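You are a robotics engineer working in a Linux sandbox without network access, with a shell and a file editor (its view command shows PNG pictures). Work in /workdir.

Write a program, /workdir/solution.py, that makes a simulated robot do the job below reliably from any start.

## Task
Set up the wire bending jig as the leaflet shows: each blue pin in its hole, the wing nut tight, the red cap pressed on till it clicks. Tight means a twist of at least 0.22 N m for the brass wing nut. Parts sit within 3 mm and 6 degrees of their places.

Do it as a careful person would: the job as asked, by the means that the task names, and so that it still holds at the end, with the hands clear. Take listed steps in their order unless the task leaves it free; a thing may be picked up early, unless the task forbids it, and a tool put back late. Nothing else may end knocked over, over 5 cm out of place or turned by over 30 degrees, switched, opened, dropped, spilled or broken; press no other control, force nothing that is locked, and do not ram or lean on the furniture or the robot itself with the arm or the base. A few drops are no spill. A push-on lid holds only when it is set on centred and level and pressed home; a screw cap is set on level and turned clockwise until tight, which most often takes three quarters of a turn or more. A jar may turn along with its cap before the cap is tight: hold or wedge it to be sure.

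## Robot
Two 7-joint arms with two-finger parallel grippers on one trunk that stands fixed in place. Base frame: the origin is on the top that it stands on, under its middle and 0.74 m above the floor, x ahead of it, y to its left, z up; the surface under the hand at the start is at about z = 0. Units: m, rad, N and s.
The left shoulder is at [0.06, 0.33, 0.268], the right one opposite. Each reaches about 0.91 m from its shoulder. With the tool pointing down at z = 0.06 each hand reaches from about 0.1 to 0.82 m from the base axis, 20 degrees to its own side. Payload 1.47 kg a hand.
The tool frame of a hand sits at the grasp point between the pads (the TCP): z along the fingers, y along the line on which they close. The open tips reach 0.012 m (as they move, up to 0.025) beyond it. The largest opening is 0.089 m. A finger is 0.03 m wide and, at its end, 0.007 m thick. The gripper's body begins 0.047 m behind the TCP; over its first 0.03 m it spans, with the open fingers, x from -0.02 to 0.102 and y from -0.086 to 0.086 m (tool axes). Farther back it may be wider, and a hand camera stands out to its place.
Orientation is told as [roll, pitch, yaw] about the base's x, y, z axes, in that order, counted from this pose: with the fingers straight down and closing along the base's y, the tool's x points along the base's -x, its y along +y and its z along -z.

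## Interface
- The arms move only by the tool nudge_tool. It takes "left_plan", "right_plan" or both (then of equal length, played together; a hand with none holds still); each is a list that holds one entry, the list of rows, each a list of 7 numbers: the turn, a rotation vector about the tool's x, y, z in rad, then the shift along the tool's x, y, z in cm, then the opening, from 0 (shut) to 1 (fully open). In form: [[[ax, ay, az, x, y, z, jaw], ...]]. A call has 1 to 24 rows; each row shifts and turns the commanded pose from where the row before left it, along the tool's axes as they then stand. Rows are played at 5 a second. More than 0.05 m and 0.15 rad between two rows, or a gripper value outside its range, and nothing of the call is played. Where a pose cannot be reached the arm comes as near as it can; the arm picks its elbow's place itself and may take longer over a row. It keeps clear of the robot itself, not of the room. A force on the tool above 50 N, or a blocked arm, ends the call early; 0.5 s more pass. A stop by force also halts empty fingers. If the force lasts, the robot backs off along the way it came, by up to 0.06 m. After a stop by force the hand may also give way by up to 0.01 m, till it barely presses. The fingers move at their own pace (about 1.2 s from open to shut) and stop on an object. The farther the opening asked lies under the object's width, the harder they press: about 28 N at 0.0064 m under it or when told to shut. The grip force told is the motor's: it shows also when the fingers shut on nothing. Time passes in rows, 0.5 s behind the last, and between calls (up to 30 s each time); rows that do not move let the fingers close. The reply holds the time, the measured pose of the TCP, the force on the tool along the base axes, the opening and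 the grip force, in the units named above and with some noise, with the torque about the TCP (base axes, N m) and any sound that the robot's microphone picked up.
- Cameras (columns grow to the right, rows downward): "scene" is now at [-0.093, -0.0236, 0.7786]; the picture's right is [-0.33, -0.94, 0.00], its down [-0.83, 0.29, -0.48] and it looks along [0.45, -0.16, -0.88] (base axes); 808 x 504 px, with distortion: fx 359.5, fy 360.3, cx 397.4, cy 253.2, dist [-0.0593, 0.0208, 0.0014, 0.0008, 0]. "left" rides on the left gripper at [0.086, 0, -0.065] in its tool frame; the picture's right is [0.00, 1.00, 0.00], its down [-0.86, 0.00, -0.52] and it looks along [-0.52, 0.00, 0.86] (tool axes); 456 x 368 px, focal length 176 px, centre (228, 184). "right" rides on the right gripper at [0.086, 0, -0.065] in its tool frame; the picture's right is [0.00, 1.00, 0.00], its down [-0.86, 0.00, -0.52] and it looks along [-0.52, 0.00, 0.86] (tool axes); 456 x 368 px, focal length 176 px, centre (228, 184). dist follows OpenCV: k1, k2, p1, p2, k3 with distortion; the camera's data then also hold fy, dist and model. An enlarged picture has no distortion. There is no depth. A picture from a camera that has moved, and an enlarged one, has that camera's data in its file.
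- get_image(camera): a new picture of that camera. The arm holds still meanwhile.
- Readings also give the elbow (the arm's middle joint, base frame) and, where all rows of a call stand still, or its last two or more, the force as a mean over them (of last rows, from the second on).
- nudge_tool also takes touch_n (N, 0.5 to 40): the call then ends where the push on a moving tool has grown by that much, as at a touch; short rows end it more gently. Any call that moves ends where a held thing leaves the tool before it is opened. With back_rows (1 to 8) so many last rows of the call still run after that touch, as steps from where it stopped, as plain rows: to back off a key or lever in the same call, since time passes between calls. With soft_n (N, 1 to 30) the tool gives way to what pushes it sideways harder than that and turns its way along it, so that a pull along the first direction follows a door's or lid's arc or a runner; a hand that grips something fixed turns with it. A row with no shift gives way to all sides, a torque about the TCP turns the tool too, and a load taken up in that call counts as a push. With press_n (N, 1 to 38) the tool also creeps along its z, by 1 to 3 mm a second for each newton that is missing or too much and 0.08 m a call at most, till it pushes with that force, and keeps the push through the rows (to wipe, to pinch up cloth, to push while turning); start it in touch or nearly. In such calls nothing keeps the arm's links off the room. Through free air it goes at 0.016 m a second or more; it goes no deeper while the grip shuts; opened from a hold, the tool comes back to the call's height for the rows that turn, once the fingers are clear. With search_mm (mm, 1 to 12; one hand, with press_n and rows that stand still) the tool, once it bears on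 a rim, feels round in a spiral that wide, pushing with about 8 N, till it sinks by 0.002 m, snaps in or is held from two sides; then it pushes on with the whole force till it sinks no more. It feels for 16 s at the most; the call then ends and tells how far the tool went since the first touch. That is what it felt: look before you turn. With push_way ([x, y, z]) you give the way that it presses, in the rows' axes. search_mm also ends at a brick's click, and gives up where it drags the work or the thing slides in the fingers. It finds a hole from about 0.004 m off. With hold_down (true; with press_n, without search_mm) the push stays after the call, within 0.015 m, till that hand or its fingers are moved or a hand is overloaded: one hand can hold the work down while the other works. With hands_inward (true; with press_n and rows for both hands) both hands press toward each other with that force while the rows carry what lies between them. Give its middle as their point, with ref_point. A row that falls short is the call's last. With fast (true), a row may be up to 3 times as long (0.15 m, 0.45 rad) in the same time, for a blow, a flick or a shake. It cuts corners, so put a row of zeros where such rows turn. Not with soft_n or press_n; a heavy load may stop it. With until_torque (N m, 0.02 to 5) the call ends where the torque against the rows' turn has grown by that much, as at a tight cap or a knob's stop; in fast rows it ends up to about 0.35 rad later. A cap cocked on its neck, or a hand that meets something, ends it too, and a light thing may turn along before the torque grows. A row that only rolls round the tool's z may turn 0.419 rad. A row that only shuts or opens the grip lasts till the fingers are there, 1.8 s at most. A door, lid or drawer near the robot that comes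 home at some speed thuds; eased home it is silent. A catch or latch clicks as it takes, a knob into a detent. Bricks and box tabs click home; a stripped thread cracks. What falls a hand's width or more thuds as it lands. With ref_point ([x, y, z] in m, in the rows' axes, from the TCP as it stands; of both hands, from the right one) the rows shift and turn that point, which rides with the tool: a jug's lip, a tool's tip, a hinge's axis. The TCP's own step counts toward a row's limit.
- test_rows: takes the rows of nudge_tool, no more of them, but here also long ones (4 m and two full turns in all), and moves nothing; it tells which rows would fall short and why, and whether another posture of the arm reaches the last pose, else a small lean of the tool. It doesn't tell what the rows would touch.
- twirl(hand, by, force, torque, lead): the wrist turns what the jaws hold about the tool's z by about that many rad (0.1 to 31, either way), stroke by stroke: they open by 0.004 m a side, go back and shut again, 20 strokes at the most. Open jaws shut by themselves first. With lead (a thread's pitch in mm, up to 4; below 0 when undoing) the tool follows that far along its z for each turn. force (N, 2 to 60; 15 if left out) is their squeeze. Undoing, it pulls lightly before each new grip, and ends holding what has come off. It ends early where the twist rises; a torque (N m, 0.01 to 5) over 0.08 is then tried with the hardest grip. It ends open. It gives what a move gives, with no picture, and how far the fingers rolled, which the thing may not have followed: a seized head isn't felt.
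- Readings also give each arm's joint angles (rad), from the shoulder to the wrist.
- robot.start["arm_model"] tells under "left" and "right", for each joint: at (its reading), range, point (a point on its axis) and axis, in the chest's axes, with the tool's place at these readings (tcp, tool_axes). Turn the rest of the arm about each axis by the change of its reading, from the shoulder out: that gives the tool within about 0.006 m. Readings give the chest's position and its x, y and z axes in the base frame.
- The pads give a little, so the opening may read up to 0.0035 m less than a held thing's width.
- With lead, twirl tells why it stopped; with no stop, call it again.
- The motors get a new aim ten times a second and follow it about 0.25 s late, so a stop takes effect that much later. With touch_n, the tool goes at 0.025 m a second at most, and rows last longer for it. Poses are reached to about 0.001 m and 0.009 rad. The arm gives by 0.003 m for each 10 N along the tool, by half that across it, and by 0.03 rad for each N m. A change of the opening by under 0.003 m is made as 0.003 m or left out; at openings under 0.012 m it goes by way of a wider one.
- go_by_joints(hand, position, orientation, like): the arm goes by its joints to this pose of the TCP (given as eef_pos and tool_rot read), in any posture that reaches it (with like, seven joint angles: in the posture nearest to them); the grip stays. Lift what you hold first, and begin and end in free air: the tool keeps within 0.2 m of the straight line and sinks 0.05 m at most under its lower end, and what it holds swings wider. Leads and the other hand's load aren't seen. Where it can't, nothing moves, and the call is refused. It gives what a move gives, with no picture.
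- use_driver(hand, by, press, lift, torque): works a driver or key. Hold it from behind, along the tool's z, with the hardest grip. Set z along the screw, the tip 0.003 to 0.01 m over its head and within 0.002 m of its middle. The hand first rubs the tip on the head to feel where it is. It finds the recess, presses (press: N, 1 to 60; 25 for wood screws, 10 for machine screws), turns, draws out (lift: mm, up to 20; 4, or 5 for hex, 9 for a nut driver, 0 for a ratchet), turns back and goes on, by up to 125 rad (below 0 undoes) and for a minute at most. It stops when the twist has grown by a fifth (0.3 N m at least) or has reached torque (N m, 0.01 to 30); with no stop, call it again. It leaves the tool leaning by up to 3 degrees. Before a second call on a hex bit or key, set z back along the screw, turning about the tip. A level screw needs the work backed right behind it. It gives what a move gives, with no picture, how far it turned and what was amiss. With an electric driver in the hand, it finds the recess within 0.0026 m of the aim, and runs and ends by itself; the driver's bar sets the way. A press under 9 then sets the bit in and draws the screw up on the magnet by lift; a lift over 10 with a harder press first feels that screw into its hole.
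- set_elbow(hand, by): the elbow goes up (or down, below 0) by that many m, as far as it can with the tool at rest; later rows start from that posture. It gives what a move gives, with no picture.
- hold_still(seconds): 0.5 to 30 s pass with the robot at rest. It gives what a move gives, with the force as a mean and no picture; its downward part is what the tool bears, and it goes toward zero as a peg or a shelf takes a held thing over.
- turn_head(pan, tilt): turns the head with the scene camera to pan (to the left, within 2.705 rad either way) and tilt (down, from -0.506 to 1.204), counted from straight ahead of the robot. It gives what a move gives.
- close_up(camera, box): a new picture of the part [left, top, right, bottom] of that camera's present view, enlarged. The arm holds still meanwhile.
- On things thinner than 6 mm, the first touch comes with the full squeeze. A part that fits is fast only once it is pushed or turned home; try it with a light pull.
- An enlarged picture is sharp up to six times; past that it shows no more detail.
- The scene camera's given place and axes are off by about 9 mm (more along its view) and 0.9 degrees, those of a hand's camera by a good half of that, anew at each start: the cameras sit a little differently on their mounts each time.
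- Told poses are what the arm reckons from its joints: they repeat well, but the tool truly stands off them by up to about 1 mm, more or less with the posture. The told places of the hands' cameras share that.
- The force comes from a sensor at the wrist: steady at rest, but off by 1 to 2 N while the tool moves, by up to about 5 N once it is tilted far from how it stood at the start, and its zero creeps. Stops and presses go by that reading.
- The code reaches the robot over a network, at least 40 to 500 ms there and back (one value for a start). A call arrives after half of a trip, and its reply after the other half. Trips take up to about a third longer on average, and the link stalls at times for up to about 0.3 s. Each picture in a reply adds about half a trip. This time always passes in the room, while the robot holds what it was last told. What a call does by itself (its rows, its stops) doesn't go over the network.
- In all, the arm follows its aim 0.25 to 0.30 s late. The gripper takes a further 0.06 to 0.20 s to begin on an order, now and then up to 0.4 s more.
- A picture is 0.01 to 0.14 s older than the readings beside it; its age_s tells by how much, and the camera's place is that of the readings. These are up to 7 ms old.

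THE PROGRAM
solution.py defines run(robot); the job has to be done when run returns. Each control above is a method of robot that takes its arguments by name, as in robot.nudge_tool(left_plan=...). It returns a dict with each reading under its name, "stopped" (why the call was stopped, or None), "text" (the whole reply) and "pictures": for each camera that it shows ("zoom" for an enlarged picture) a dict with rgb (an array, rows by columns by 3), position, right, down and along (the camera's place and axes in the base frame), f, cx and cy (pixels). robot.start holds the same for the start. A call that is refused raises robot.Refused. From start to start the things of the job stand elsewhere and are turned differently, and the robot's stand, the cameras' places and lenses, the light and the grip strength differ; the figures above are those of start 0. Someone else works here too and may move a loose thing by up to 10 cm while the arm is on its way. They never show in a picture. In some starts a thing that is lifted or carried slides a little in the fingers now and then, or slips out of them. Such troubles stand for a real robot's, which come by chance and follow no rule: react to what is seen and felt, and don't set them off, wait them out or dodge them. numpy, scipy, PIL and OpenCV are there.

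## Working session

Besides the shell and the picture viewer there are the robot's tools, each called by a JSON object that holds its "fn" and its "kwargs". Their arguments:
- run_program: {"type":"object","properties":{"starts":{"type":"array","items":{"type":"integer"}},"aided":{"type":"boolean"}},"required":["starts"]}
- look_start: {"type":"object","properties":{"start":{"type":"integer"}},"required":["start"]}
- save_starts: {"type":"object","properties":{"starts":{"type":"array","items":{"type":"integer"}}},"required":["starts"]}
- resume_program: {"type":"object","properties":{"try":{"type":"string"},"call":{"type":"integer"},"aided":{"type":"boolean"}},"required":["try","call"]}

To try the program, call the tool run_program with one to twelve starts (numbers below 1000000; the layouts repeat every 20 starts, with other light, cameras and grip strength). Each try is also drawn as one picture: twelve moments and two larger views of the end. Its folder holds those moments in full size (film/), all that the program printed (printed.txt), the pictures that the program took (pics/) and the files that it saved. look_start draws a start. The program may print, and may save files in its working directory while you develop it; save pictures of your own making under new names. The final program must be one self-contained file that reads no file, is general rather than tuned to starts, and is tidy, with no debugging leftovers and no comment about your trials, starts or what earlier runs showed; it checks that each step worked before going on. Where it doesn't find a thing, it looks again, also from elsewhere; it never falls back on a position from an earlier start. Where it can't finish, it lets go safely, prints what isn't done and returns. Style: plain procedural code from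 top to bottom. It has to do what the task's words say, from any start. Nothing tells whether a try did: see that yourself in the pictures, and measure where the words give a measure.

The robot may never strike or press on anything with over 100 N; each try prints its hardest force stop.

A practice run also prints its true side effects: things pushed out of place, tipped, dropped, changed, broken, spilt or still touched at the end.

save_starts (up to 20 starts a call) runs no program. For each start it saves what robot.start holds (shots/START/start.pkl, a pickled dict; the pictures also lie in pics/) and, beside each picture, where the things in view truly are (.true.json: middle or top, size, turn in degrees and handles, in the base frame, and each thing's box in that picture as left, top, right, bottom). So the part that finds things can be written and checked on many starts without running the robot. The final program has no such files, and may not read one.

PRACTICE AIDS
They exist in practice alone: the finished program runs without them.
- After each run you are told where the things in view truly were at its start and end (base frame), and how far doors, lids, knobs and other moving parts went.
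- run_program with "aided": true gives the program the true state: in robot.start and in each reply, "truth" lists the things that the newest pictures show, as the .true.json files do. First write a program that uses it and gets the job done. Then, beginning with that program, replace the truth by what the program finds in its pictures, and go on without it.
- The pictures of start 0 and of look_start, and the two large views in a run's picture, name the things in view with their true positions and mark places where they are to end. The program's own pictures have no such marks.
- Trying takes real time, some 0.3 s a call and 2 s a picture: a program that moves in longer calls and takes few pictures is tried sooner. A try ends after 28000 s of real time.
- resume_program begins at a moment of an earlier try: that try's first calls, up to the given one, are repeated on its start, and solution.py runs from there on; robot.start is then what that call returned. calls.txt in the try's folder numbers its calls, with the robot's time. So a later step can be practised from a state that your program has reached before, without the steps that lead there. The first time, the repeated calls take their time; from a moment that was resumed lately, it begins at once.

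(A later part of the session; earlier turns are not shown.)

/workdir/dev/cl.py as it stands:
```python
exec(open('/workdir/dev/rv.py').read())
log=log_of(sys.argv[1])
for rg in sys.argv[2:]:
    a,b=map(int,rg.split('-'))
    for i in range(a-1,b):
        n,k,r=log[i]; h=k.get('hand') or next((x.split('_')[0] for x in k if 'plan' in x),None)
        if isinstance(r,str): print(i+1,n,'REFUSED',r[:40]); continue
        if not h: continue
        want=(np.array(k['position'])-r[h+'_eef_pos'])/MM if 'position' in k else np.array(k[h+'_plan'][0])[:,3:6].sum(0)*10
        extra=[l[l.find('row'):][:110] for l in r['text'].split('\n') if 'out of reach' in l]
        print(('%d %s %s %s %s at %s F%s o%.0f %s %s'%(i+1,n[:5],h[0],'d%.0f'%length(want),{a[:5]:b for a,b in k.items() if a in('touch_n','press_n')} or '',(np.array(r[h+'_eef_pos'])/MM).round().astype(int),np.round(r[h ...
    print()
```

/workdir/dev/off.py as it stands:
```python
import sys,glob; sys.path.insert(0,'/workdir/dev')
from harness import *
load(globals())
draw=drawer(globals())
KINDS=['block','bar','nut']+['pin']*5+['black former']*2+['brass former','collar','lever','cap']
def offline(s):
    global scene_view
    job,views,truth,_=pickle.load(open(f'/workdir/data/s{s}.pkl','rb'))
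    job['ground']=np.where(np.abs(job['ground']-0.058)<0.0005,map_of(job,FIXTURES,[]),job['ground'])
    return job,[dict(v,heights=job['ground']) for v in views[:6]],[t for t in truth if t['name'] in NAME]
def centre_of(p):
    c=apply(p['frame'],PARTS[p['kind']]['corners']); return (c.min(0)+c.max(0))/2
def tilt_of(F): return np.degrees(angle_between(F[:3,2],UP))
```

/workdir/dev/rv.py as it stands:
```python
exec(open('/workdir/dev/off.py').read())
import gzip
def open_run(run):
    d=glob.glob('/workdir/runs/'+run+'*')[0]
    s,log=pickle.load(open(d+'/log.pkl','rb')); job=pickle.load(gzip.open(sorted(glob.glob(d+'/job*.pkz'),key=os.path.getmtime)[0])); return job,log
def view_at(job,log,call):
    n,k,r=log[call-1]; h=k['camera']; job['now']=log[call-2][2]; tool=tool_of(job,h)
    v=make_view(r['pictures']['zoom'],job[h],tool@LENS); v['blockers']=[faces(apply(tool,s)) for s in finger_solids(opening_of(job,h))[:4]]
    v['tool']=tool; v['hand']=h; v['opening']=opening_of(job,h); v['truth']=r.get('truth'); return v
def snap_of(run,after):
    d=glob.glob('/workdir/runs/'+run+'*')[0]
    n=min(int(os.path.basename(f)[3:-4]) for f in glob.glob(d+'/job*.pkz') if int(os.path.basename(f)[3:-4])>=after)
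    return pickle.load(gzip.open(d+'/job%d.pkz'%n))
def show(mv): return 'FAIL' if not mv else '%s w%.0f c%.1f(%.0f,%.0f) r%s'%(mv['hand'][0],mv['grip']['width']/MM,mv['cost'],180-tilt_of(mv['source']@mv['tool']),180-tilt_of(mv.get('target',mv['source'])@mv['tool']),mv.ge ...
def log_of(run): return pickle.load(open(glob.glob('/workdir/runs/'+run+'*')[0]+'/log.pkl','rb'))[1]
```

```bash
cd /workdir; cat src/s07_look.py src/s08_survey.py
```

```text
# ---------------------------------------------------------------- taking pictures

def enlarge(job, name, told, target, half):
    """An enlarged picture of half (m) to each side of target, from a camera that is told to be at that pose."""
    whole = dict(job[name]["lens"], camera=told @ job[name]["mount"])
    reach = np.clip(half * whole["f"] / length(target - told[:3, 3]) / whole["size"][0], 1 / 12, 1 / 2) * whole["size"]
    middle = np.clip(project(whole, target), reach, whole["size"] - reach)
    reply = job["robot"].close_up(camera=name, box=[int(round(v)) for v in (*(middle - reach), *(middle + reach))])
    return make_view(reply["pictures"]["zoom"], job[name], told)


def finger_blockers(tool, opening):
    return [faces(apply(tool, solid)) for solid in finger_solids(opening)[:4]]


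def hand_view(job, hand, target, half, heights=None):
    note(job, job["robot"].hold_still(seconds=0.5))
    tool = tool_of(job, hand)
    return dict(enlarge(job, hand, tool @ LENS, target, half), blockers=finger_blockers(tool, opening_of(job, hand)), heights=heights)


def scene_view(job, target, half, heights=None):
    return dict(enlarge(job, "scene", job["scene"]["told"], target, half), heights=heights)


def looking_at(target, axes, distance):
    """The tool poses with these axes from which the hand's camera looks straight at target."""
    return pose(target - axes @ (LENS[:3, 3] + distance * LENS[:3, 2]), axes)


# ---------------------------------------------------------------- the plate, the cameras' mounts and the surroundings

def read_plate(view, rough):
    """The plate's pose by this picture alone, the holes that show and their pixels."""
    plate = spot_plate(view, rough[:3, 3], (0.16, 0.18), turn_of(rough[:3, :3])[2] + np.radians([-2, 0, 2]))[1]
    for reach, least in ((7 * MM, 10), (5 * MM, 10), (2.5 * MM, 21)):
        numbers, pixels = find_holes(view, plate, HOLES, reach)
        if len(numbers) < least:
            return None
        plate = fit_holes(view, plate, HOLES[numbers], pixels)
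    return plate, HOLES[numbers], pixels


def set_balance(camera, view, plate):
    """The plate is grey: its colour in the picture gives the camera's colour cast."""
    camera["balance"] = camera["balance"] + np.median(sample(view["tones"], project(view, apply(plate, BLANKS))[None])[0, :, 1:], 0)


def find_plate(job):
    """The plate's rough pose from the scene camera, looked for with the head turned several ways."""
    for pan in (0.0, 0.3, -0.3):
        note(job, job["robot"].turn_head(pan=pan, tilt=1.07))
        picture = job["robot"].get_image(camera="scene")["pictures"]["scene"]
        axes = Rotation.from_matrix(np.array([picture["right"], picture["down"], picture["along"]]).T).as_matrix()
        job["scene"]["told"] = pose(picture["position"], axes)
        middle = about("z", pan) @ np.array([0.37, 0.0, PLATE_TOP])
        view = scene_view(job, middle, 0.4)
        score, plate = spot_plate(view, middle, (0.25, 0.36), np.radians(np.arange(-20, 21, 2)))
        if score > 0.6:
            return plate
    raise RuntimeError("the plate is nowhere to be seen")


def map_of(job, fixtures, extras):
    heights = np.zeros(MAP_CELLS, np.float32)
    feet = [solid + job[hand]["points"][0] * [1, 1, 0] for hand in HANDS for solid in FOOT]
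    for corners in [apply(job["plate"], solid) for solid in fixtures] + feet + extras:
        stamp(heights, corners)
    return heights


def find_leaflet(job):
    """The room that the leaflet and its prop take up, by the bright outline of the sheet."""
    view = scene_view(job, apply(job["plate"], [0.25, 0, 0.1]), 0.4)
    places = grid(np.arange(0.12, 0.24, 3 * MM), np.arange(-0.22, 0.22, 4 * MM), np.radians(np.arange(-6, 7, 2)))
    frames = job["plate"] @ pose(places * [1, 1, 0] + (3 * MM - PLATE_TOP) * UP, about("z", places[:, 2]) @ about("y", 0.515))
    outlines = [np.vstack([grid([0], np.arange(-180, 181, 40), [-out, 302 + out]), grid([0], [-210 - out, 210 + out], np.arange(20, 300, 40))])
                for out in (-2, 2)]
    inside, outside = (sample(view["tones"][..., 0], project(view, apply(frames, outline * MM))) for outline in outlines)
    rough = frames[(inside - outside).clip(0, 0.3).mean(1).argmax()]
    sheet = refine(LEAFLET, rough, [view], (4, 3, 2, 2), hold=(rough, [0.01, 0.005, 0.03, 0.01, 0.01, MM]))
    corners = apply(sheet, LEAFLET["corners"])
    return np.vstack([corners, corners * [1, 1, 0] + [0.06, 0, 0]])


def add_cloth(job):
    """Put the shirt beside the board on the map, as a heap that rises steeply from its orange outline."""
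    middle = apply(job["plate"], [-0.03, 0.63, -0.033])
    view = scene_view(job, middle, 0.35)
    orange, points = top_view(view, paint_map(view, "orange"), middle, (0.24, 0.195))
    outline = cv2.morphologyEx(cv2.morphologyEx((orange > 0.5).astype(np.uint8), cv2.MORPH_OPEN, disc(4)), cv2.MORPH_CLOSE, disc(12))
    heap = np.minimum(1.5 * 2 * MM * cv2.distanceTransform(outline, cv2.DIST_L2, 5), 0.13).repeat(2, 0).repeat(2, 1)
    low = ((points[0, 0, :2] - MAP_CORNER) / MM).astype(int)
    patch = job["ground"][low[0]:low[0] + heap.shape[0], low[1]:low[1] + heap.shape[1]]
    np.maximum(patch, heap[:patch.shape[0], :patch.shape[1]], out=patch)


def calibrate_hand(job, hand):
    """Look at the plate from several sides and solve for the camera's mount and the plate's pose, which is returned."""
    arm, room, sights = job[hand], room_of(job), []
    middle = apply(job["plate"], hole(2, 2))
    outward = np.arctan2(*(arm["points"][0] - middle)[1::-1])
    for yaw, pitch, aside in ((-2.0, 0, 0), (-1.0, 0.6, 0), (0, 0, 0.06), (0, 0, -0.06), (1.0, 0.6, 0), (2.0, 0, 0),
                              (1, 0, 0), (-1, 0, 0), (0, -0.25, 0)):
        axes = facing(outward + yaw, pitch)
        tool = looking_at(middle + aside * axes[:, 1], axes, 0.22)
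        costs, angles = reach_costs(job, hand, tool[None], room)
        if len(sights) < 6 and np.isfinite(costs[0]) and travel(job, hand, tool, angles[0], room):
            view = hand_view(job, hand, middle, 0.15)
            reading = read_plate(view, job["plate"])
            if reading is not None:
                sights.append((view, *reading))
    if len(sights) < 4:
        raise RuntimeError(f"the {hand} camera cannot make out the plate")

    def poses(x):
        return pose(x[3:6], turn(x[:3])), job["plate"] @ pose((x[6], x[7], 0), about("z", x[8]))

    def misses(x):
        mount, plate = poses(x)
        return np.concatenate([(project(dict(view, camera=view["told"] @ mount), apply(plate, holes)) - pixels).ravel()
                               for view, _, holes, pixels in sights] + [x[:3] * 150])

    arm["mount"], plate = poses(least_squares(misses, np.zeros(9), loss="soft_l1", x_scale=0.01).x)
    set_balance(arm, *sights[0][:2])
    return plate


def calibrate_scene(job):
    """Correct the scene camera's mount by the plate, whose pose the hands have measured."""
    view = scene_view(job, job["plate"][:3, 3], 0.2)
    reading = read_plate(view, job["plate"])
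    if reading is None:
        raise RuntimeError("the scene camera cannot make out the plate")

    def misses(x):
        seen = project(dict(view, camera=view["told"] @ pose(x[3:], turn(x[:3]))), apply(job["plate"], reading[1]))
        return np.r_[(seen - reading[2]).ravel() / 0.15, x[:3] / 0.02, x[3:] / 0.01]

    x = least_squares(misses, np.zeros(6), loss="soft_l1", x_scale=0.01).x
    job["scene"]["mount"] = pose(x[3:], turn(x[:3]))
    set_balance(job["scene"], view, reading[0])


def get_bearings(job):
    """Measure the plate and the cameras, and map all that stays where it is."""
    for hand in HANDS:
        park(job, hand)
    job["plate"] = find_plate(job)
    unknown = [box((-200, 150), (-480, 480), (-36, 30)), box((-200, 200), (430, 800), (-36, 100)),
               np.vstack([box((130, 360), (-350, 350), (-36, -35)), box((270, 360), (-350, 350), (-36, 245))])]
    job["ground"] = map_of(job, FIXTURES, [apply(job["plate"], solid) for solid in unknown])
    left, right = (calibrate_hand(job, hand) for hand in HANDS)
    job["plate"] = job["sighted"] = pose((left + right)[:3, 3] / 2, turn(turn_of(left[:3, :3]) / 2 + turn_of(right[:3, :3]) / 2))
    park(job, HANDS[-1])
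    calibrate_scene(job)
    job["leaflet"] = find_leaflet(job)
    job["ground"] = map_of(job, FIXTURES, [job["leaflet"]])
    job["floor"] = cv2.erode(map_of(job, FIXTURES[:2], [job["leaflet"]]), disc(2))
    add_cloth(job)


# ---------------------------------------------------------------- finding the parts

SURE, DOUBTFUL = 0.75, 0.4


def next_seed(job, kind, views, tried):
    """The plainest spot of a part's paint that nothing known accounts for and that is not near one tried, with its view."""
    paint, known = PARTS[kind]["paint"], solids_of(job)
    if paint in ("white", "black"):
        known += [job["leaflet"]] + [apply(job["plate"], solid) for solid in (SHADED if paint == "black" else [LABEL])]
    best = (0.02, None, None)
    for view in views:
        unknown = paint_map(view, paint) * (1 - cv2.dilate(silhouette(view, known), disc(2)))
        spots, points = top_view(view, unknown, job["plate"][:3, 3] * [1, 1, 0] + [-0.04, 0, 0.022], (0.34, 0.72))
        score = cv2.GaussianBlur(spots, (0, 0), 4) - cv2.GaussianBlur(spots, (0, 0), 9)
        peaks = (score == cv2.dilate(score, disc(5))) & (score > 0.02) & (height_at(job["ground"], points) < 0.07)
        for point, value in zip(points[peaks], score[peaks]):
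            value *= ramp(np.abs(project(view, point) / view["tones"].shape[1::-1] - 0.5).max(), 0.52, 0.4)
            if value > best[0] and all(length(point - other) > 0.012 for other in tried):
                best = (value, point, view)
    return best[1:]


def adopt(job, kind, frame):
    """Note a find as a missing part of its kind, unless it lies within something known."""
    if (all(part["frame"] is None or apart(part["frame"], frame) > 0.011 for part in job["parts"])
            and all(what != kind or apart(mirage, frame) > 0.015 for what, mirage in job["mirages"])
            and frame[2, 3] > height_at(job["ground"], frame[:3, 3])):
        for part in missing(job, kind)[:1]:
            part["frame"] = frame


def missing(job, kind):
    return [part for part in job["parts"] if part["kind"] == kind and part["frame"] is None]


def spot_parts(job, views, least=DOUBTFUL):
    """Give a rough pose to each part that has none and shows in one of the views, the plainest finds first."""
    finds = []
    for kind, model in PARTS.items():
        tried = []
        while missing(job, kind) and len(tried) < 10:
            point, view = next_seed(job, kind, views, tried)
            if point is None:
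                break
            tried.append(point)
            frame, fit = locate(model, [view], point, 0.012, job["floor"])
            if fit > SURE:
                adopt(job, kind, frame)
            elif fit > least:
                finds.append((fit, kind, frame))
    for _, kind, frame in sorted(finds, key=lambda find: -find[0]):
        adopt(job, kind, frame)


def loose_parts(job):
    return [part for part in job["parts"] if part["frame"] is not None and not part["done"]]


def survey(job, least=DOUBTFUL):
    """Look the bench over from the head: forget the parts that have left their places and find the missing ones."""
    for hand in HANDS:
        park(job, hand)
    views = [scene_view(job, apply(job["plate"], [x, y, -0.03]), 0.25, job["ground"]) for x in (-0.13, 0.1) for y in (0.4, 0, -0.38)]
    for part in loose_parts(job):
        model = PARTS[part["kind"]]
        view = min(views, key=lambda view: length(project(view, part["frame"][:3, 3]) - np.array(view["tones"].shape[1::-1]) / 2))
        if likeness(model, refine(model, part["frame"], [view], (3, 2, 1), hold=(part["frame"], [0.1] * 3 + [3 * MM] * 3)), [view], 0.6) < DOUBTFUL:
            part["frame"] = None
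    spot_parts(job, views, least)
    job["stale"] = False


def viewpoints(job, target, distance, room, heights, points):
    """Ways to look at target, each a cost, a hand, a tool pose and joint angles; hidden points make one dearer.
    Beside an arm's foot the camera may have to keep its distance and aim past the target."""
    axes = np.concatenate([facing(np.radians(np.arange(0, 360, 30)), pitch) for pitch in (-0.2, 0.1, 0.5)])
    outward = from_foot(job, target)
    asides = np.repeat([0.0, 0.05, 0.1] if length(outward) < 0.2 else [0.0], len(axes))
    tools, ways = shifted(np.resize(looking_at(target, axes, distance), (len(asides), 4, 4)), asides[:, None] * unit(outward)), []
    hidden = np.array([1 - unblocked(dict(camera=tool @ LENS, blockers=finger_blockers(tool, WIDEST), heights=heights), points).mean()
                       for tool in tools])
    clear = headroom(room["near"][..., -1], tools, gripper_points(WIDEST)[0]) > 0.02
    for hand in HANDS:
        costs, angles = reach_costs(job, hand, tools, room)
        costs += 6 * hidden + 12 * asides + 0.7 * job[hand]["parked"]
        ways += [(costs[k], hand, tools[k], angles[k]) for k in np.flatnonzero(np.isfinite(costs) & clear)]
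    return ways


def sweep(job, kind):
    """Search the bench with the hands' cameras, the places hidden from the head first, until a part of that kind shows."""
    spots = [(-0.2, 0.33), (-0.2, -0.33), (0.15, 0.33), (0.15, 0), (0, 0), (-0.02, 0.3), (-0.02, -0.3), (-0.2, 0), (0.15, -0.33),
             (-0.1, 0.55), (0.1, 0.55), (-0.1, -0.55), (0.1, -0.55), (-0.34, 0.15), (-0.34, -0.15)]
    room, wanted = room_of(job), len(missing(job, kind))
    for x, y in spots:
        target = apply(job["plate"], [x, y, -0.02])
        ways = viewpoints(job, target, 0.3, room, job["ground"], target + grid([-0.08, 0.08], [-0.08, 0.08], [0.01]))
        for _, hand, tool, angles in sorted(ways, key=lambda way: way[0] - 3 * (way[2] @ LENS)[2, 2] ** 2)[:3]:
            if len(missing(job, kind)) == wanted and travel(job, hand, tool, angles, room):
                set_jaw(job, hand, WIDEST)
                spot_parts(job, [hand_view(job, hand, target, 0.2, job["ground"])], SURE - 0.15)
                break


def close_views(job, part, count=2):
    """Pictures of a part from a hand's camera, from directions well apart."""
    model, target = PARTS[part["kind"]], part["frame"][:3, 3]
    room, heights, views = room_of(job), heights_of(job, part), []
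    points = apply(part["frame"], model["skin"])
    points = points[points[:, 2] >= np.median(points[:, 2])] + 3 * MM * UP
    half = max(0.075, 1.3 * model["radius"])
    ways = viewpoints(job, target, 0.19 if half < 0.1 else 0.26, room, heights, points)

    def price(way):
        sight = target - (way[2] @ LENS)[:3, 3]
        alike = sum(ramp(angle_between(sight, target - view["camera"][:3, 3]), 1.1, 0.3) for view in views)
        return way[0] + 5 * alike + 0.7 * job[way[1]]["parked"] + 0.1 * np.abs(way[3] - joints_of(job, way[1])).max()

    for _ in range(min(count + 4, len(ways))):
        _, hand, tool, angles = ways.pop(min(range(len(ways)), key=lambda k: price(ways[k])))
        if len(views) < count and travel(job, hand, tool, angles, room):
            set_jaw(job, hand, WIDEST)
            views.append(hand_view(job, hand, target, half, heights))
    return views


def on_plate(job, frame):
    return (np.abs(apply(inverse(job["plate"]), frame[:3, 3])[:2]) < FIXTURES[0].max(0)[:2]).all()


def sight_plate(job, views):
    """Note the plate's pose as a hand's camera sees it, if enough holes show; the plate has some play in its cleats."""
    def moved(x):
        return job["plate"] @ pose(x[:3], about("z", x[3]))

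    def misses(x, sights):
        return np.concatenate([(project(view, apply(moved(x), HOLES[numbers])) - pixels).ravel() for view, numbers, pixels in sights]
                              + [x * [200, 200, 200, 40]])

    x = np.zeros(4)
    for reach in (5 * MM, 3 * MM):
        sights = [(view, *find_holes(view, moved(x), HOLES, reach)) for view in views]
        if sum(len(numbers) for _, numbers, _ in sights) > 4:
            x = least_squares(misses, x, loss="soft_l1", f_scale=0.3, x_scale=MM, args=(sights,)).x
    job["sighted"] = moved(x)


def follow_plate(job):
    """If the plate was last seen well off its mapped pose, move it there with all that is fitted to it."""
    shift = shifted(job["sighted"], (PLATE_TOP - job["sighted"][2, 3]) * UP) @ inverse(job["plate"])
    holes = apply(job["plate"], HOLES)
    if length(apply(shift, holes) - holes).max() > 1.3 * MM:
        job["plate"] = shift @ job["plate"]
        for part in job["parts"]:
            part["frame"] = shift @ part["frame"] if part["done"] else part["frame"]


def inspect(job, part):
    """Measure a part and its neighbours from close by; tells whether it is there."""
    views = close_views(job, part)
    if len(views) < 2:
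        return False
    for other in sorted(loose_parts(job), key=lambda other: apart(other["frame"], part["frame"]))[::-1]:
        model = PARTS[other["kind"]]
        if apart(other["frame"], part["frame"]) < 0.06:
            heights = heights_of(job, other)
            frame, fit = locate(model, [dict(view, heights=heights) for view in views], other["frame"][:3, 3], 0.016, job["floor"])
            if fit > 0.5:
                other["frame"] = squared_up(model, frame)
                gap = headroom(job["floor"], other["frame"], model["corners"])
                other["frame"][2, 3] -= gap * (abs(gap) < 1.5 * MM)
    if on_plate(job, part["frame"]):
        sight_plate(job, views)
    if fit <= 0.5:
        job["mirages"].append((part["kind"], part["frame"]))
        part["frame"], job["stale"] = None, True
    return fit > 0.5
```

```bash
cd /workdir; sed -n 14,60p runs/033_start74/out.txt | cut -c1-180; python dev/cl.py 033_start74 7-26
```

```text
#25 push_clear True to [0.067 0.471 0.014] truth [ 81.2 -79.4  -6.1] t0 y-73.0 19s
#32  likeness locate black former 0.05 
#32 inspect ('black former', np.False_) 9s
#39 survey [] 11s
#46  likeness locate black former 0.23 
#46 inspect ('black former', np.False_) 82s
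#53 survey ['black former'] 11s
#63  likeness locate black former 0.07 
#63 inspect ('black former', np.False_) 10s
#70 survey ['black former'] 11s
#80  likeness locate black former 0.30 
#80 inspect ('black former', np.False_) 133s
#87 survey [] 78s
#94  likeness locate black former 0.20 
#94 inspect ('black former', np.False_) 11s
#103 survey ['black former'] 12s
#117  likeness locate black former 0.02 
#117 inspect ('black former', np.False_) 6s
#126 survey ['black former'] 11s
#144  likeness locate black former 0.19 
#144 inspect ('black former', np.False_) 42s
#151 survey ['black former'] 13s
#169  likeness locate black former 0.27 
#169 inspect ('black former', np.False_) 8s
#177 survey ['black former'] 13s
#195  likeness locate black former 0.35 
#195 inspect ('black former', np.False_) 30s
#202 survey ['black former'] 11s
#212  likeness locate black former 0.22 
#212 inspect ('black former', np.False_) 135s
#219 survey ['black former'] 83s
#240  likeness locate black former 0.21 
#240 inspect ('black former', np.False_) 8s
#248 survey ['black former'] 14s
#272  likeness locate black former 0.10 
#272 inspect ('black former', np.False_) 9s
#282 survey ['black former'] 16s
#306  likeness locate black former 0.15 
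#306 inspect ('black former', np.False_) 8s
#314 survey ['black former'] 13s
#341  likeness locate black former 0.89 
#341 inspect black former at [0.147 0.392 0.008] tilt 0 truth [ 0.9 -0.4 -0. ] t0 y-73.0 10s
#341 plan_move left w30 cost 13.8 lean 30,30 rest None 
#344  settle pick black former 0.92 d[-0.5 -0.2 -0.1] a0.2 
  stop #347 nudge_tool in row 12 (left hand): the force on the tool changed by as much as was asked
#348 pick False open 40.0 grip 0 hold  17s
#355  likeness locate black former 0.89 
7 nudge l d0 at [228 375 111] F[ 0 0 -2] o0 
8 go_by l d1 at [167 342 82] F[ 0 0 -2] o0 
9 nudge l d50 {'touch': 6} at [167 342 35] F[ 0 0 -1] o0 stopped in row 10 (left hand): the force on the tool changed by as muc 
10 nudge l d90 {'touch': 6} at [168 358 35] F[ 0 0 -2] o0 stopped in row 5 (left hand): the force on the tool changed by as much 
11 nudge l d3 {'touch': 6} at [168 355 35] F[ 0 0 -1] o0 
12 nudge l d61 at [179 358 95] F[ 0 0 -2] o0 
13 go_by l d0 at [221 433 108] F[ 0 0 -2] o0 
14 nudge l d0 at [221 432 108] F[ 0 0 -2] o89 
17 go_by l d1 at [224 398 106] F[ 0 0 -2] o89 
20 nudge l d0 at [224 398 106] F[ 0 0 -2] o0 
21 go_by l d1 at [182 371 89] F[ 0 0 -1] o0 
22 nudge l d50 {'touch': 6} at [182 371 39] F[ 0 0 -1] o0 
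23 nudge l d120 {'touch': 6} at [ 97 455 39] F[ 0 0 -1] o0 
24 nudge l d3 {'touch': 6} at [ 99 453 39] F[ 0 0 -2] o0 
25 nudge l d60 at [ 99 453 99] F[ 0 0 -2] o0 
26 go_by l d1 at [ 52 549 108] F[ 0 0 -1] o0 
```

```bash
cd /workdir; ls runs/033_start74 | tr '\n' ' '; echo; ls runs/033_start74/pics | head -40 | tr '\n' ' '; cat dev/rv.py; cat dev/trace.py
```

```text
calls.txt d006_locate_black_former.jpg d019_locate_black_former.jpg d032_locate_black_former.jpg d046_locate_black_former.jpg d063_locate_black_former.jpg d080_locate_black_former.jpg d094_locate_black_former.jpg d117_locate_black_former.jpg d144_locate_black_former.jpg d169_locate_black_former.jpg d195_locate_black_former.jpg d212_locate_black_former.jpg d240_locate_black_former.jpg d272_locate_black_former.jpg d306_locate_black_former.jpg d341_locate_black_former.jpg d344_pick_black_former.jpg d355_locate_black_former.jpg d368_locate_black_former.jpg d372_pick_black_former.jpg d378_check_hold_black_former.jpg d387_check_hold_black_former.jpg d396_shows_at_black_former.jpg film film.png job0.pkz log.pkl out.txt pics printed.txt solution.py 
587_zoom.json 587_zoom.png 591_zoom.json 591_zoom.png 601_zoom.json 601_zoom.png 604_zoom.json 604_zoom.png 615_zoom.json 615_zoom.png 618_zoom.json 618_zoom.png 620_zoom.json 620_zoom.png 621_zoom.json 621_zoom.png 622_zoom.json 622_zoom.png 623_zoom.json 623_zoom.png 624_zoom.json 624_zoom.png 625_zoom.json 625_zoom.png 629_zoom.json 629_zoom.png 632_zoom.json 632_zoom.png 634_zoom.json 634_zoom.png 635_zoom.json 635_zoom.png 636_zoom.json 636_zoom.png 637_zoom.json 637_zoom.png 638_zoom.json 638_zoom.png 639_zoom.json 639_zoom.png exec(open('/workdir/dev/off.py').read())
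import gzip
def open_run(run):
    d=glob.glob('/workdir/runs/'+run+'*')[0]
    s,log=pickle.load(open(d+'/log.pkl','rb')); job=pickle.load(gzip.open(sorted(glob.glob(d+'/job*.pkz'),key=os.path.getmtime)[0])); return job,log
def view_at(job,log,call):
    n,k,r=log[call-1]; h=k['camera']; job['now']=log[call-2][2]; tool=tool_of(job,h)
    v=make_view(r['pictures']['zoom'],job[h],tool@LENS); v['blockers']=[faces(apply(tool,s)) for s in finger_solids(opening_of(job,h))[:4]]
    v['tool']=tool; v['hand']=h; v['opening']=opening_of(job,h); v['truth']=r.get('truth'); return v
def snap_of(run,after):
    d=glob.glob('/workdir/runs/'+run+'*')[0]
    n=min(int(os.path.basename(f)[3:-4]) for f in glob.glob(d+'/job*.pkz') if int(os.path.basename(f)[3:-4])>=after)
    return pickle.load(gzip.open(d+'/job%d.pkz'%n))
def show(mv): return 'FAIL' if not mv else '%s w%.0f c%.1f(%.0f,%.0f) r%s'%(mv['hand'][0],mv['grip']['width']/MM,mv['cost'],180-tilt_of(mv['source']@mv['tool']),180-tilt_of(mv.get('target',mv['source'])@mv['tool']),mv.get('rest'))
def log_of(run): return pickle.load(open(glob.glob('/workdir/runs/'+run+'*')[0]+'/log.pkl','rb'))[1]
# wraps functions of the program with logging
JOB=[None]; _draw=drawer(globals()); _n=[0]; _depth=[0]
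def calls(): return len(JOB[0]['robot'].log)
def last_truth():
    for n,k,r in JOB[0]['robot'].log[::-1]:
        if isinstance(r,dict) and r.get('truth'): return r['truth']
    return []
def truth_near(kind,at):
    ts=[t for t in last_truth() if NAME.get(t['name'])==kind]
    if not ts: return None
    t=min(ts,key=lambda t:length(np.array(t['centre'])-at)); return '%s t%s y%s'%(((np.array(t['centre'])-at)/MM).round(1),t.get('tilt',0),t.get('yaw'))
def centre(kind,F):
    c=apply(F,PARTS[kind]['corners']); return (c.min(0)+c.max(0))/2
def tilt_of(F): return np.degrees(angle_between(F[:3,2],UP))
def shot(tag,model,frames,views):
    ims=[]
    for v in views:
        im=None
        for F,c in zip(frames,((255,0,255),(0,255,0))): im=_draw(model,F,v,1,im,c)
        ims.append(im)
    cv2.imwrite('d%03d_%s.jpg'%(calls(),tag.replace(' ','_')),np.hstack(ims)[...,::-1])
def kind_of(model): return next((k for k,m in PARTS.items() if m is model),'?')
def wrap(name,after):
    f=globals()[name]
    def g(*a,**k):
        t=time.time(); _depth[0]+=1
        try: r=f(*a,**k)
        finally: _depth[0]-=1
        m=after(r,*a,**k)
        if m is not None: say('#%d'%calls(),' '*_depth[0]+name,m,'%.0fs'%(time.time()-t) if time.time()-t>5 else '')
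        return r
    globals()[name]=g
def _lik(r,model,frame,views,*a):
    who=sys._getframe(2).f_code.co_name
    if who in('spot_parts','survey','pick') or (who=='locate' and len(views)==1): return None
    shot(who+'_'+kind_of(model),model,[frame],views); return '%s %s %.2f'%(who,kind_of(model),r)
wrap('likeness',_lik)
wrap('survey',lambda r,job,*a:[p['kind'] for p in job['parts'] if p['frame'] is None])
wrap('inspect',lambda r,job,p:(p['kind'],r) if not r else '%s at %s tilt %.0f truth %s'%(p['kind'],p['frame'][:3,3].round(3),tilt_of(p['frame']),truth_near(p['kind'],centre(p['kind'],p['frame']))))
wrap('plan_move',lambda m,job,p,*a:'FAIL' if not m else '%s w%.0f cost %.1f lean %.0f,%.0f rest %s'%(m['hand'],m['grip']['width']/MM,m['cost'],180-tilt_of(m['source']@m['tool']),180-tilt_of(m.get('target',m['source'])@m['tool']),m['rest']))
wrap('pick',lambda r,job,p,m:'%s open %.1f grip %.0f hold %s'%(r,opening_of(job,m['hand'])/MM,job['now'][m['hand']+'_gripper_force'],(job[m['hand']]['hold'][:3,3]/MM).round(1) if r else ''))
def _hold(r,job,h,*a):
    if r and job[h]['held'] is not None and np.abs(job[h]['hold'][1,3])<0.001 and _depth[0]>5: return None
    a=job[h]
    if a['held'] is None: return r
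    F=tool_of(job,h)@a['hold']; return '%s hold %s tilt %.1f truth %s'%(r,(a['hold'][:3,3]/MM).round(1),tilt_of(F),truth_near(a['held']['kind'],centre(a['held']['kind'],F)))
wrap('check_hold',_hold)
wrap('plate_shift',lambda r,job,h,t:'%s %.2f'%(((apply(r,t)-t)/MM).round(1),np.degrees(turn_of(r[:3,:3])[2])))
wrap('travel',lambda r,job,h,*a:None if r else h+' failed')
wrap('line_up',lambda r,*a:None if r is not None else 'failed')
wrap('handiest',lambda r,*a:None if r is not None else 'none')
wrap('insert',lambda r,job,h,*a:'failed' if r is None else 'over %.1f'%(height_over(job,h,r)/MM))
wrap('press',lambda r,job,h,*a,**k:state(job,h)+' '+job['now']['text'].split('\n')[-1][:200] if 'search_mm' in k else None)
wrap('set_down',lambda r,*a:r)
wrap('fit',lambda r,job,h,place:'%s'%r)
def _agr(r,model,frame,views):
    who=sys._getframe(2).f_code.co_name
    if who in('likeness','merit','<lambda>'): return None
    shot(who+'_'+kind_of(model),model,[frame],views); return '%s %s %.0f/%.0f'%(who,kind_of(model),*r)
def _set(r,model,frame,views,tol):
    who=sys._getframe(2).f_code.co_name
    if who=='locate' or (who=='check_hold' and tol[0]>0.1 ): return None
    shot(who+'_'+kind_of(model),model,[r[0]],views); return '%s %s %.2f d%s a%.1f'%(who,kind_of(model),r[1],((r[0]-frame)[:3,3]/MM).round(1),np.degrees(turn_apart(model,r[0],frame)))
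wrap('settle',_set)
for _f in ('screw_down','press_home','move_away','sweep','finish'): wrap(_f,lambda r,*a:r)
import gzip
def snap():
    job=JOB[0]; j={k:v for k,v in job.items() if k not in('robot','now')}
    pickle.dump(j,gzip.open('job%d.pkz'%calls(),'wb',1)); say('#%d snap'%calls())
def unsnap(robot,path):
    job=pickle.load(gzip.open('/workdir/runs/'+path+'.pkz')); job['robot']=robot; job['now']=robot.start; JOB[0]=job; return job
def state(job,h):
    n=job['now']; return 'z %.1f F %s T %s open %.1f j7 %.2f %s'%((tool_of(job,h)[2,3]-PLATE_TOP)/MM,n[h+'_contact_force'],n[h+'_wrist_torque'],opening_of(job,h)/MM,joints_of(job,h)[6],[l[:150] for l in n['text'].split('\n') if 'sound' in l.lower() or 'click' in l.lower() or 'heard' in l.lower()])

_ds=do_step
def do_step(job,name,*a):
    snap(); say('==',name,'t=%.0f'%job['now']['t']); t=time.time(); r=_ds(job,name,*a); say('#%d'%calls(),'STEP',name,r,'%.0fs'%(time.time()-t))
    if not r: FAILED.append(name); STEPS[:]=[s for s in STEPS if s[0]!=name]
    return True
FAILED=[]; ALL_STEPS=list(STEPS)
_ag=agreement
def agreement(model,frame,views):
    r=_ag(model,frame,views)
    if sys._getframe(1).f_code.co_name=='review': REV.append('%s %.0f/%.0f'%(kind_of(model)[:5],*r))
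    return r
REV=[]
_rv=review
def review(job):
    keep=job['parts']; job['parts']=[p for p in keep if p['done']]; _rv(job); job['parts']=keep; say('review',REV); REV.clear()
_nj=new_job
def new_job(robot):
    JOB[0]=_nj(robot); return JOB[0]
def verdict(job):
    job['robot'].get_image(camera='scene'); truth=last_truth(); bad=[]; out=[]
    for name,kind,place in ALL_STEPS:
        c=centre(kind,job['plate']@place); ts=[t for t in truth if NAME.get(t['name'])==kind]
        if not ts: bad.append(name+' unseen'); continue
        t=min(ts,key=lambda t:length(np.array(t['centre'])-c)); d=(np.array(t['centre'])-c)/MM
        if length(d)>2.2 or min(t.get('tilt',0),180-t.get('tilt',0))>3: bad.append('%s %s t%s'%(name,d.round(1),t.get('tilt')))
        if kind in('cap','nut','lever'): out.append('%s %s y%s t%s'%(kind,d.round(1),t['yaw'],t.get('tilt')))
    say('VERDICT','bad' if bad or FAILED else 'ok',FAILED,bad,out,'snaps',job['snapped'],'t=%.0f'%job['now']['t'])

wrap('follow_plate',lambda r,job:None)
_fp=follow_plate
def follow_plate(job):
    old=job['plate']; _fp(job)
    if job['plate'] is not old: say('#%d'%calls(),'FOLLOW',((job['plate']-old)[:3,3]/MM).round(1),'%.2f'%np.degrees(turn_of(job['plate'][:3,:3]@old[:3,:3].T)[2]))
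wrap('push_clear',lambda r,job,p:'%s to %s truth %s'%(r,p['frame'][:3,3].round(3),truth_near(p['kind'],p['frame'][:3,3])) if r else None)
wrap('plan_push',lambda r,job,p:r and '%s cost %.1f step %s'%(r['hand'],r['cost'],r['step']))
```

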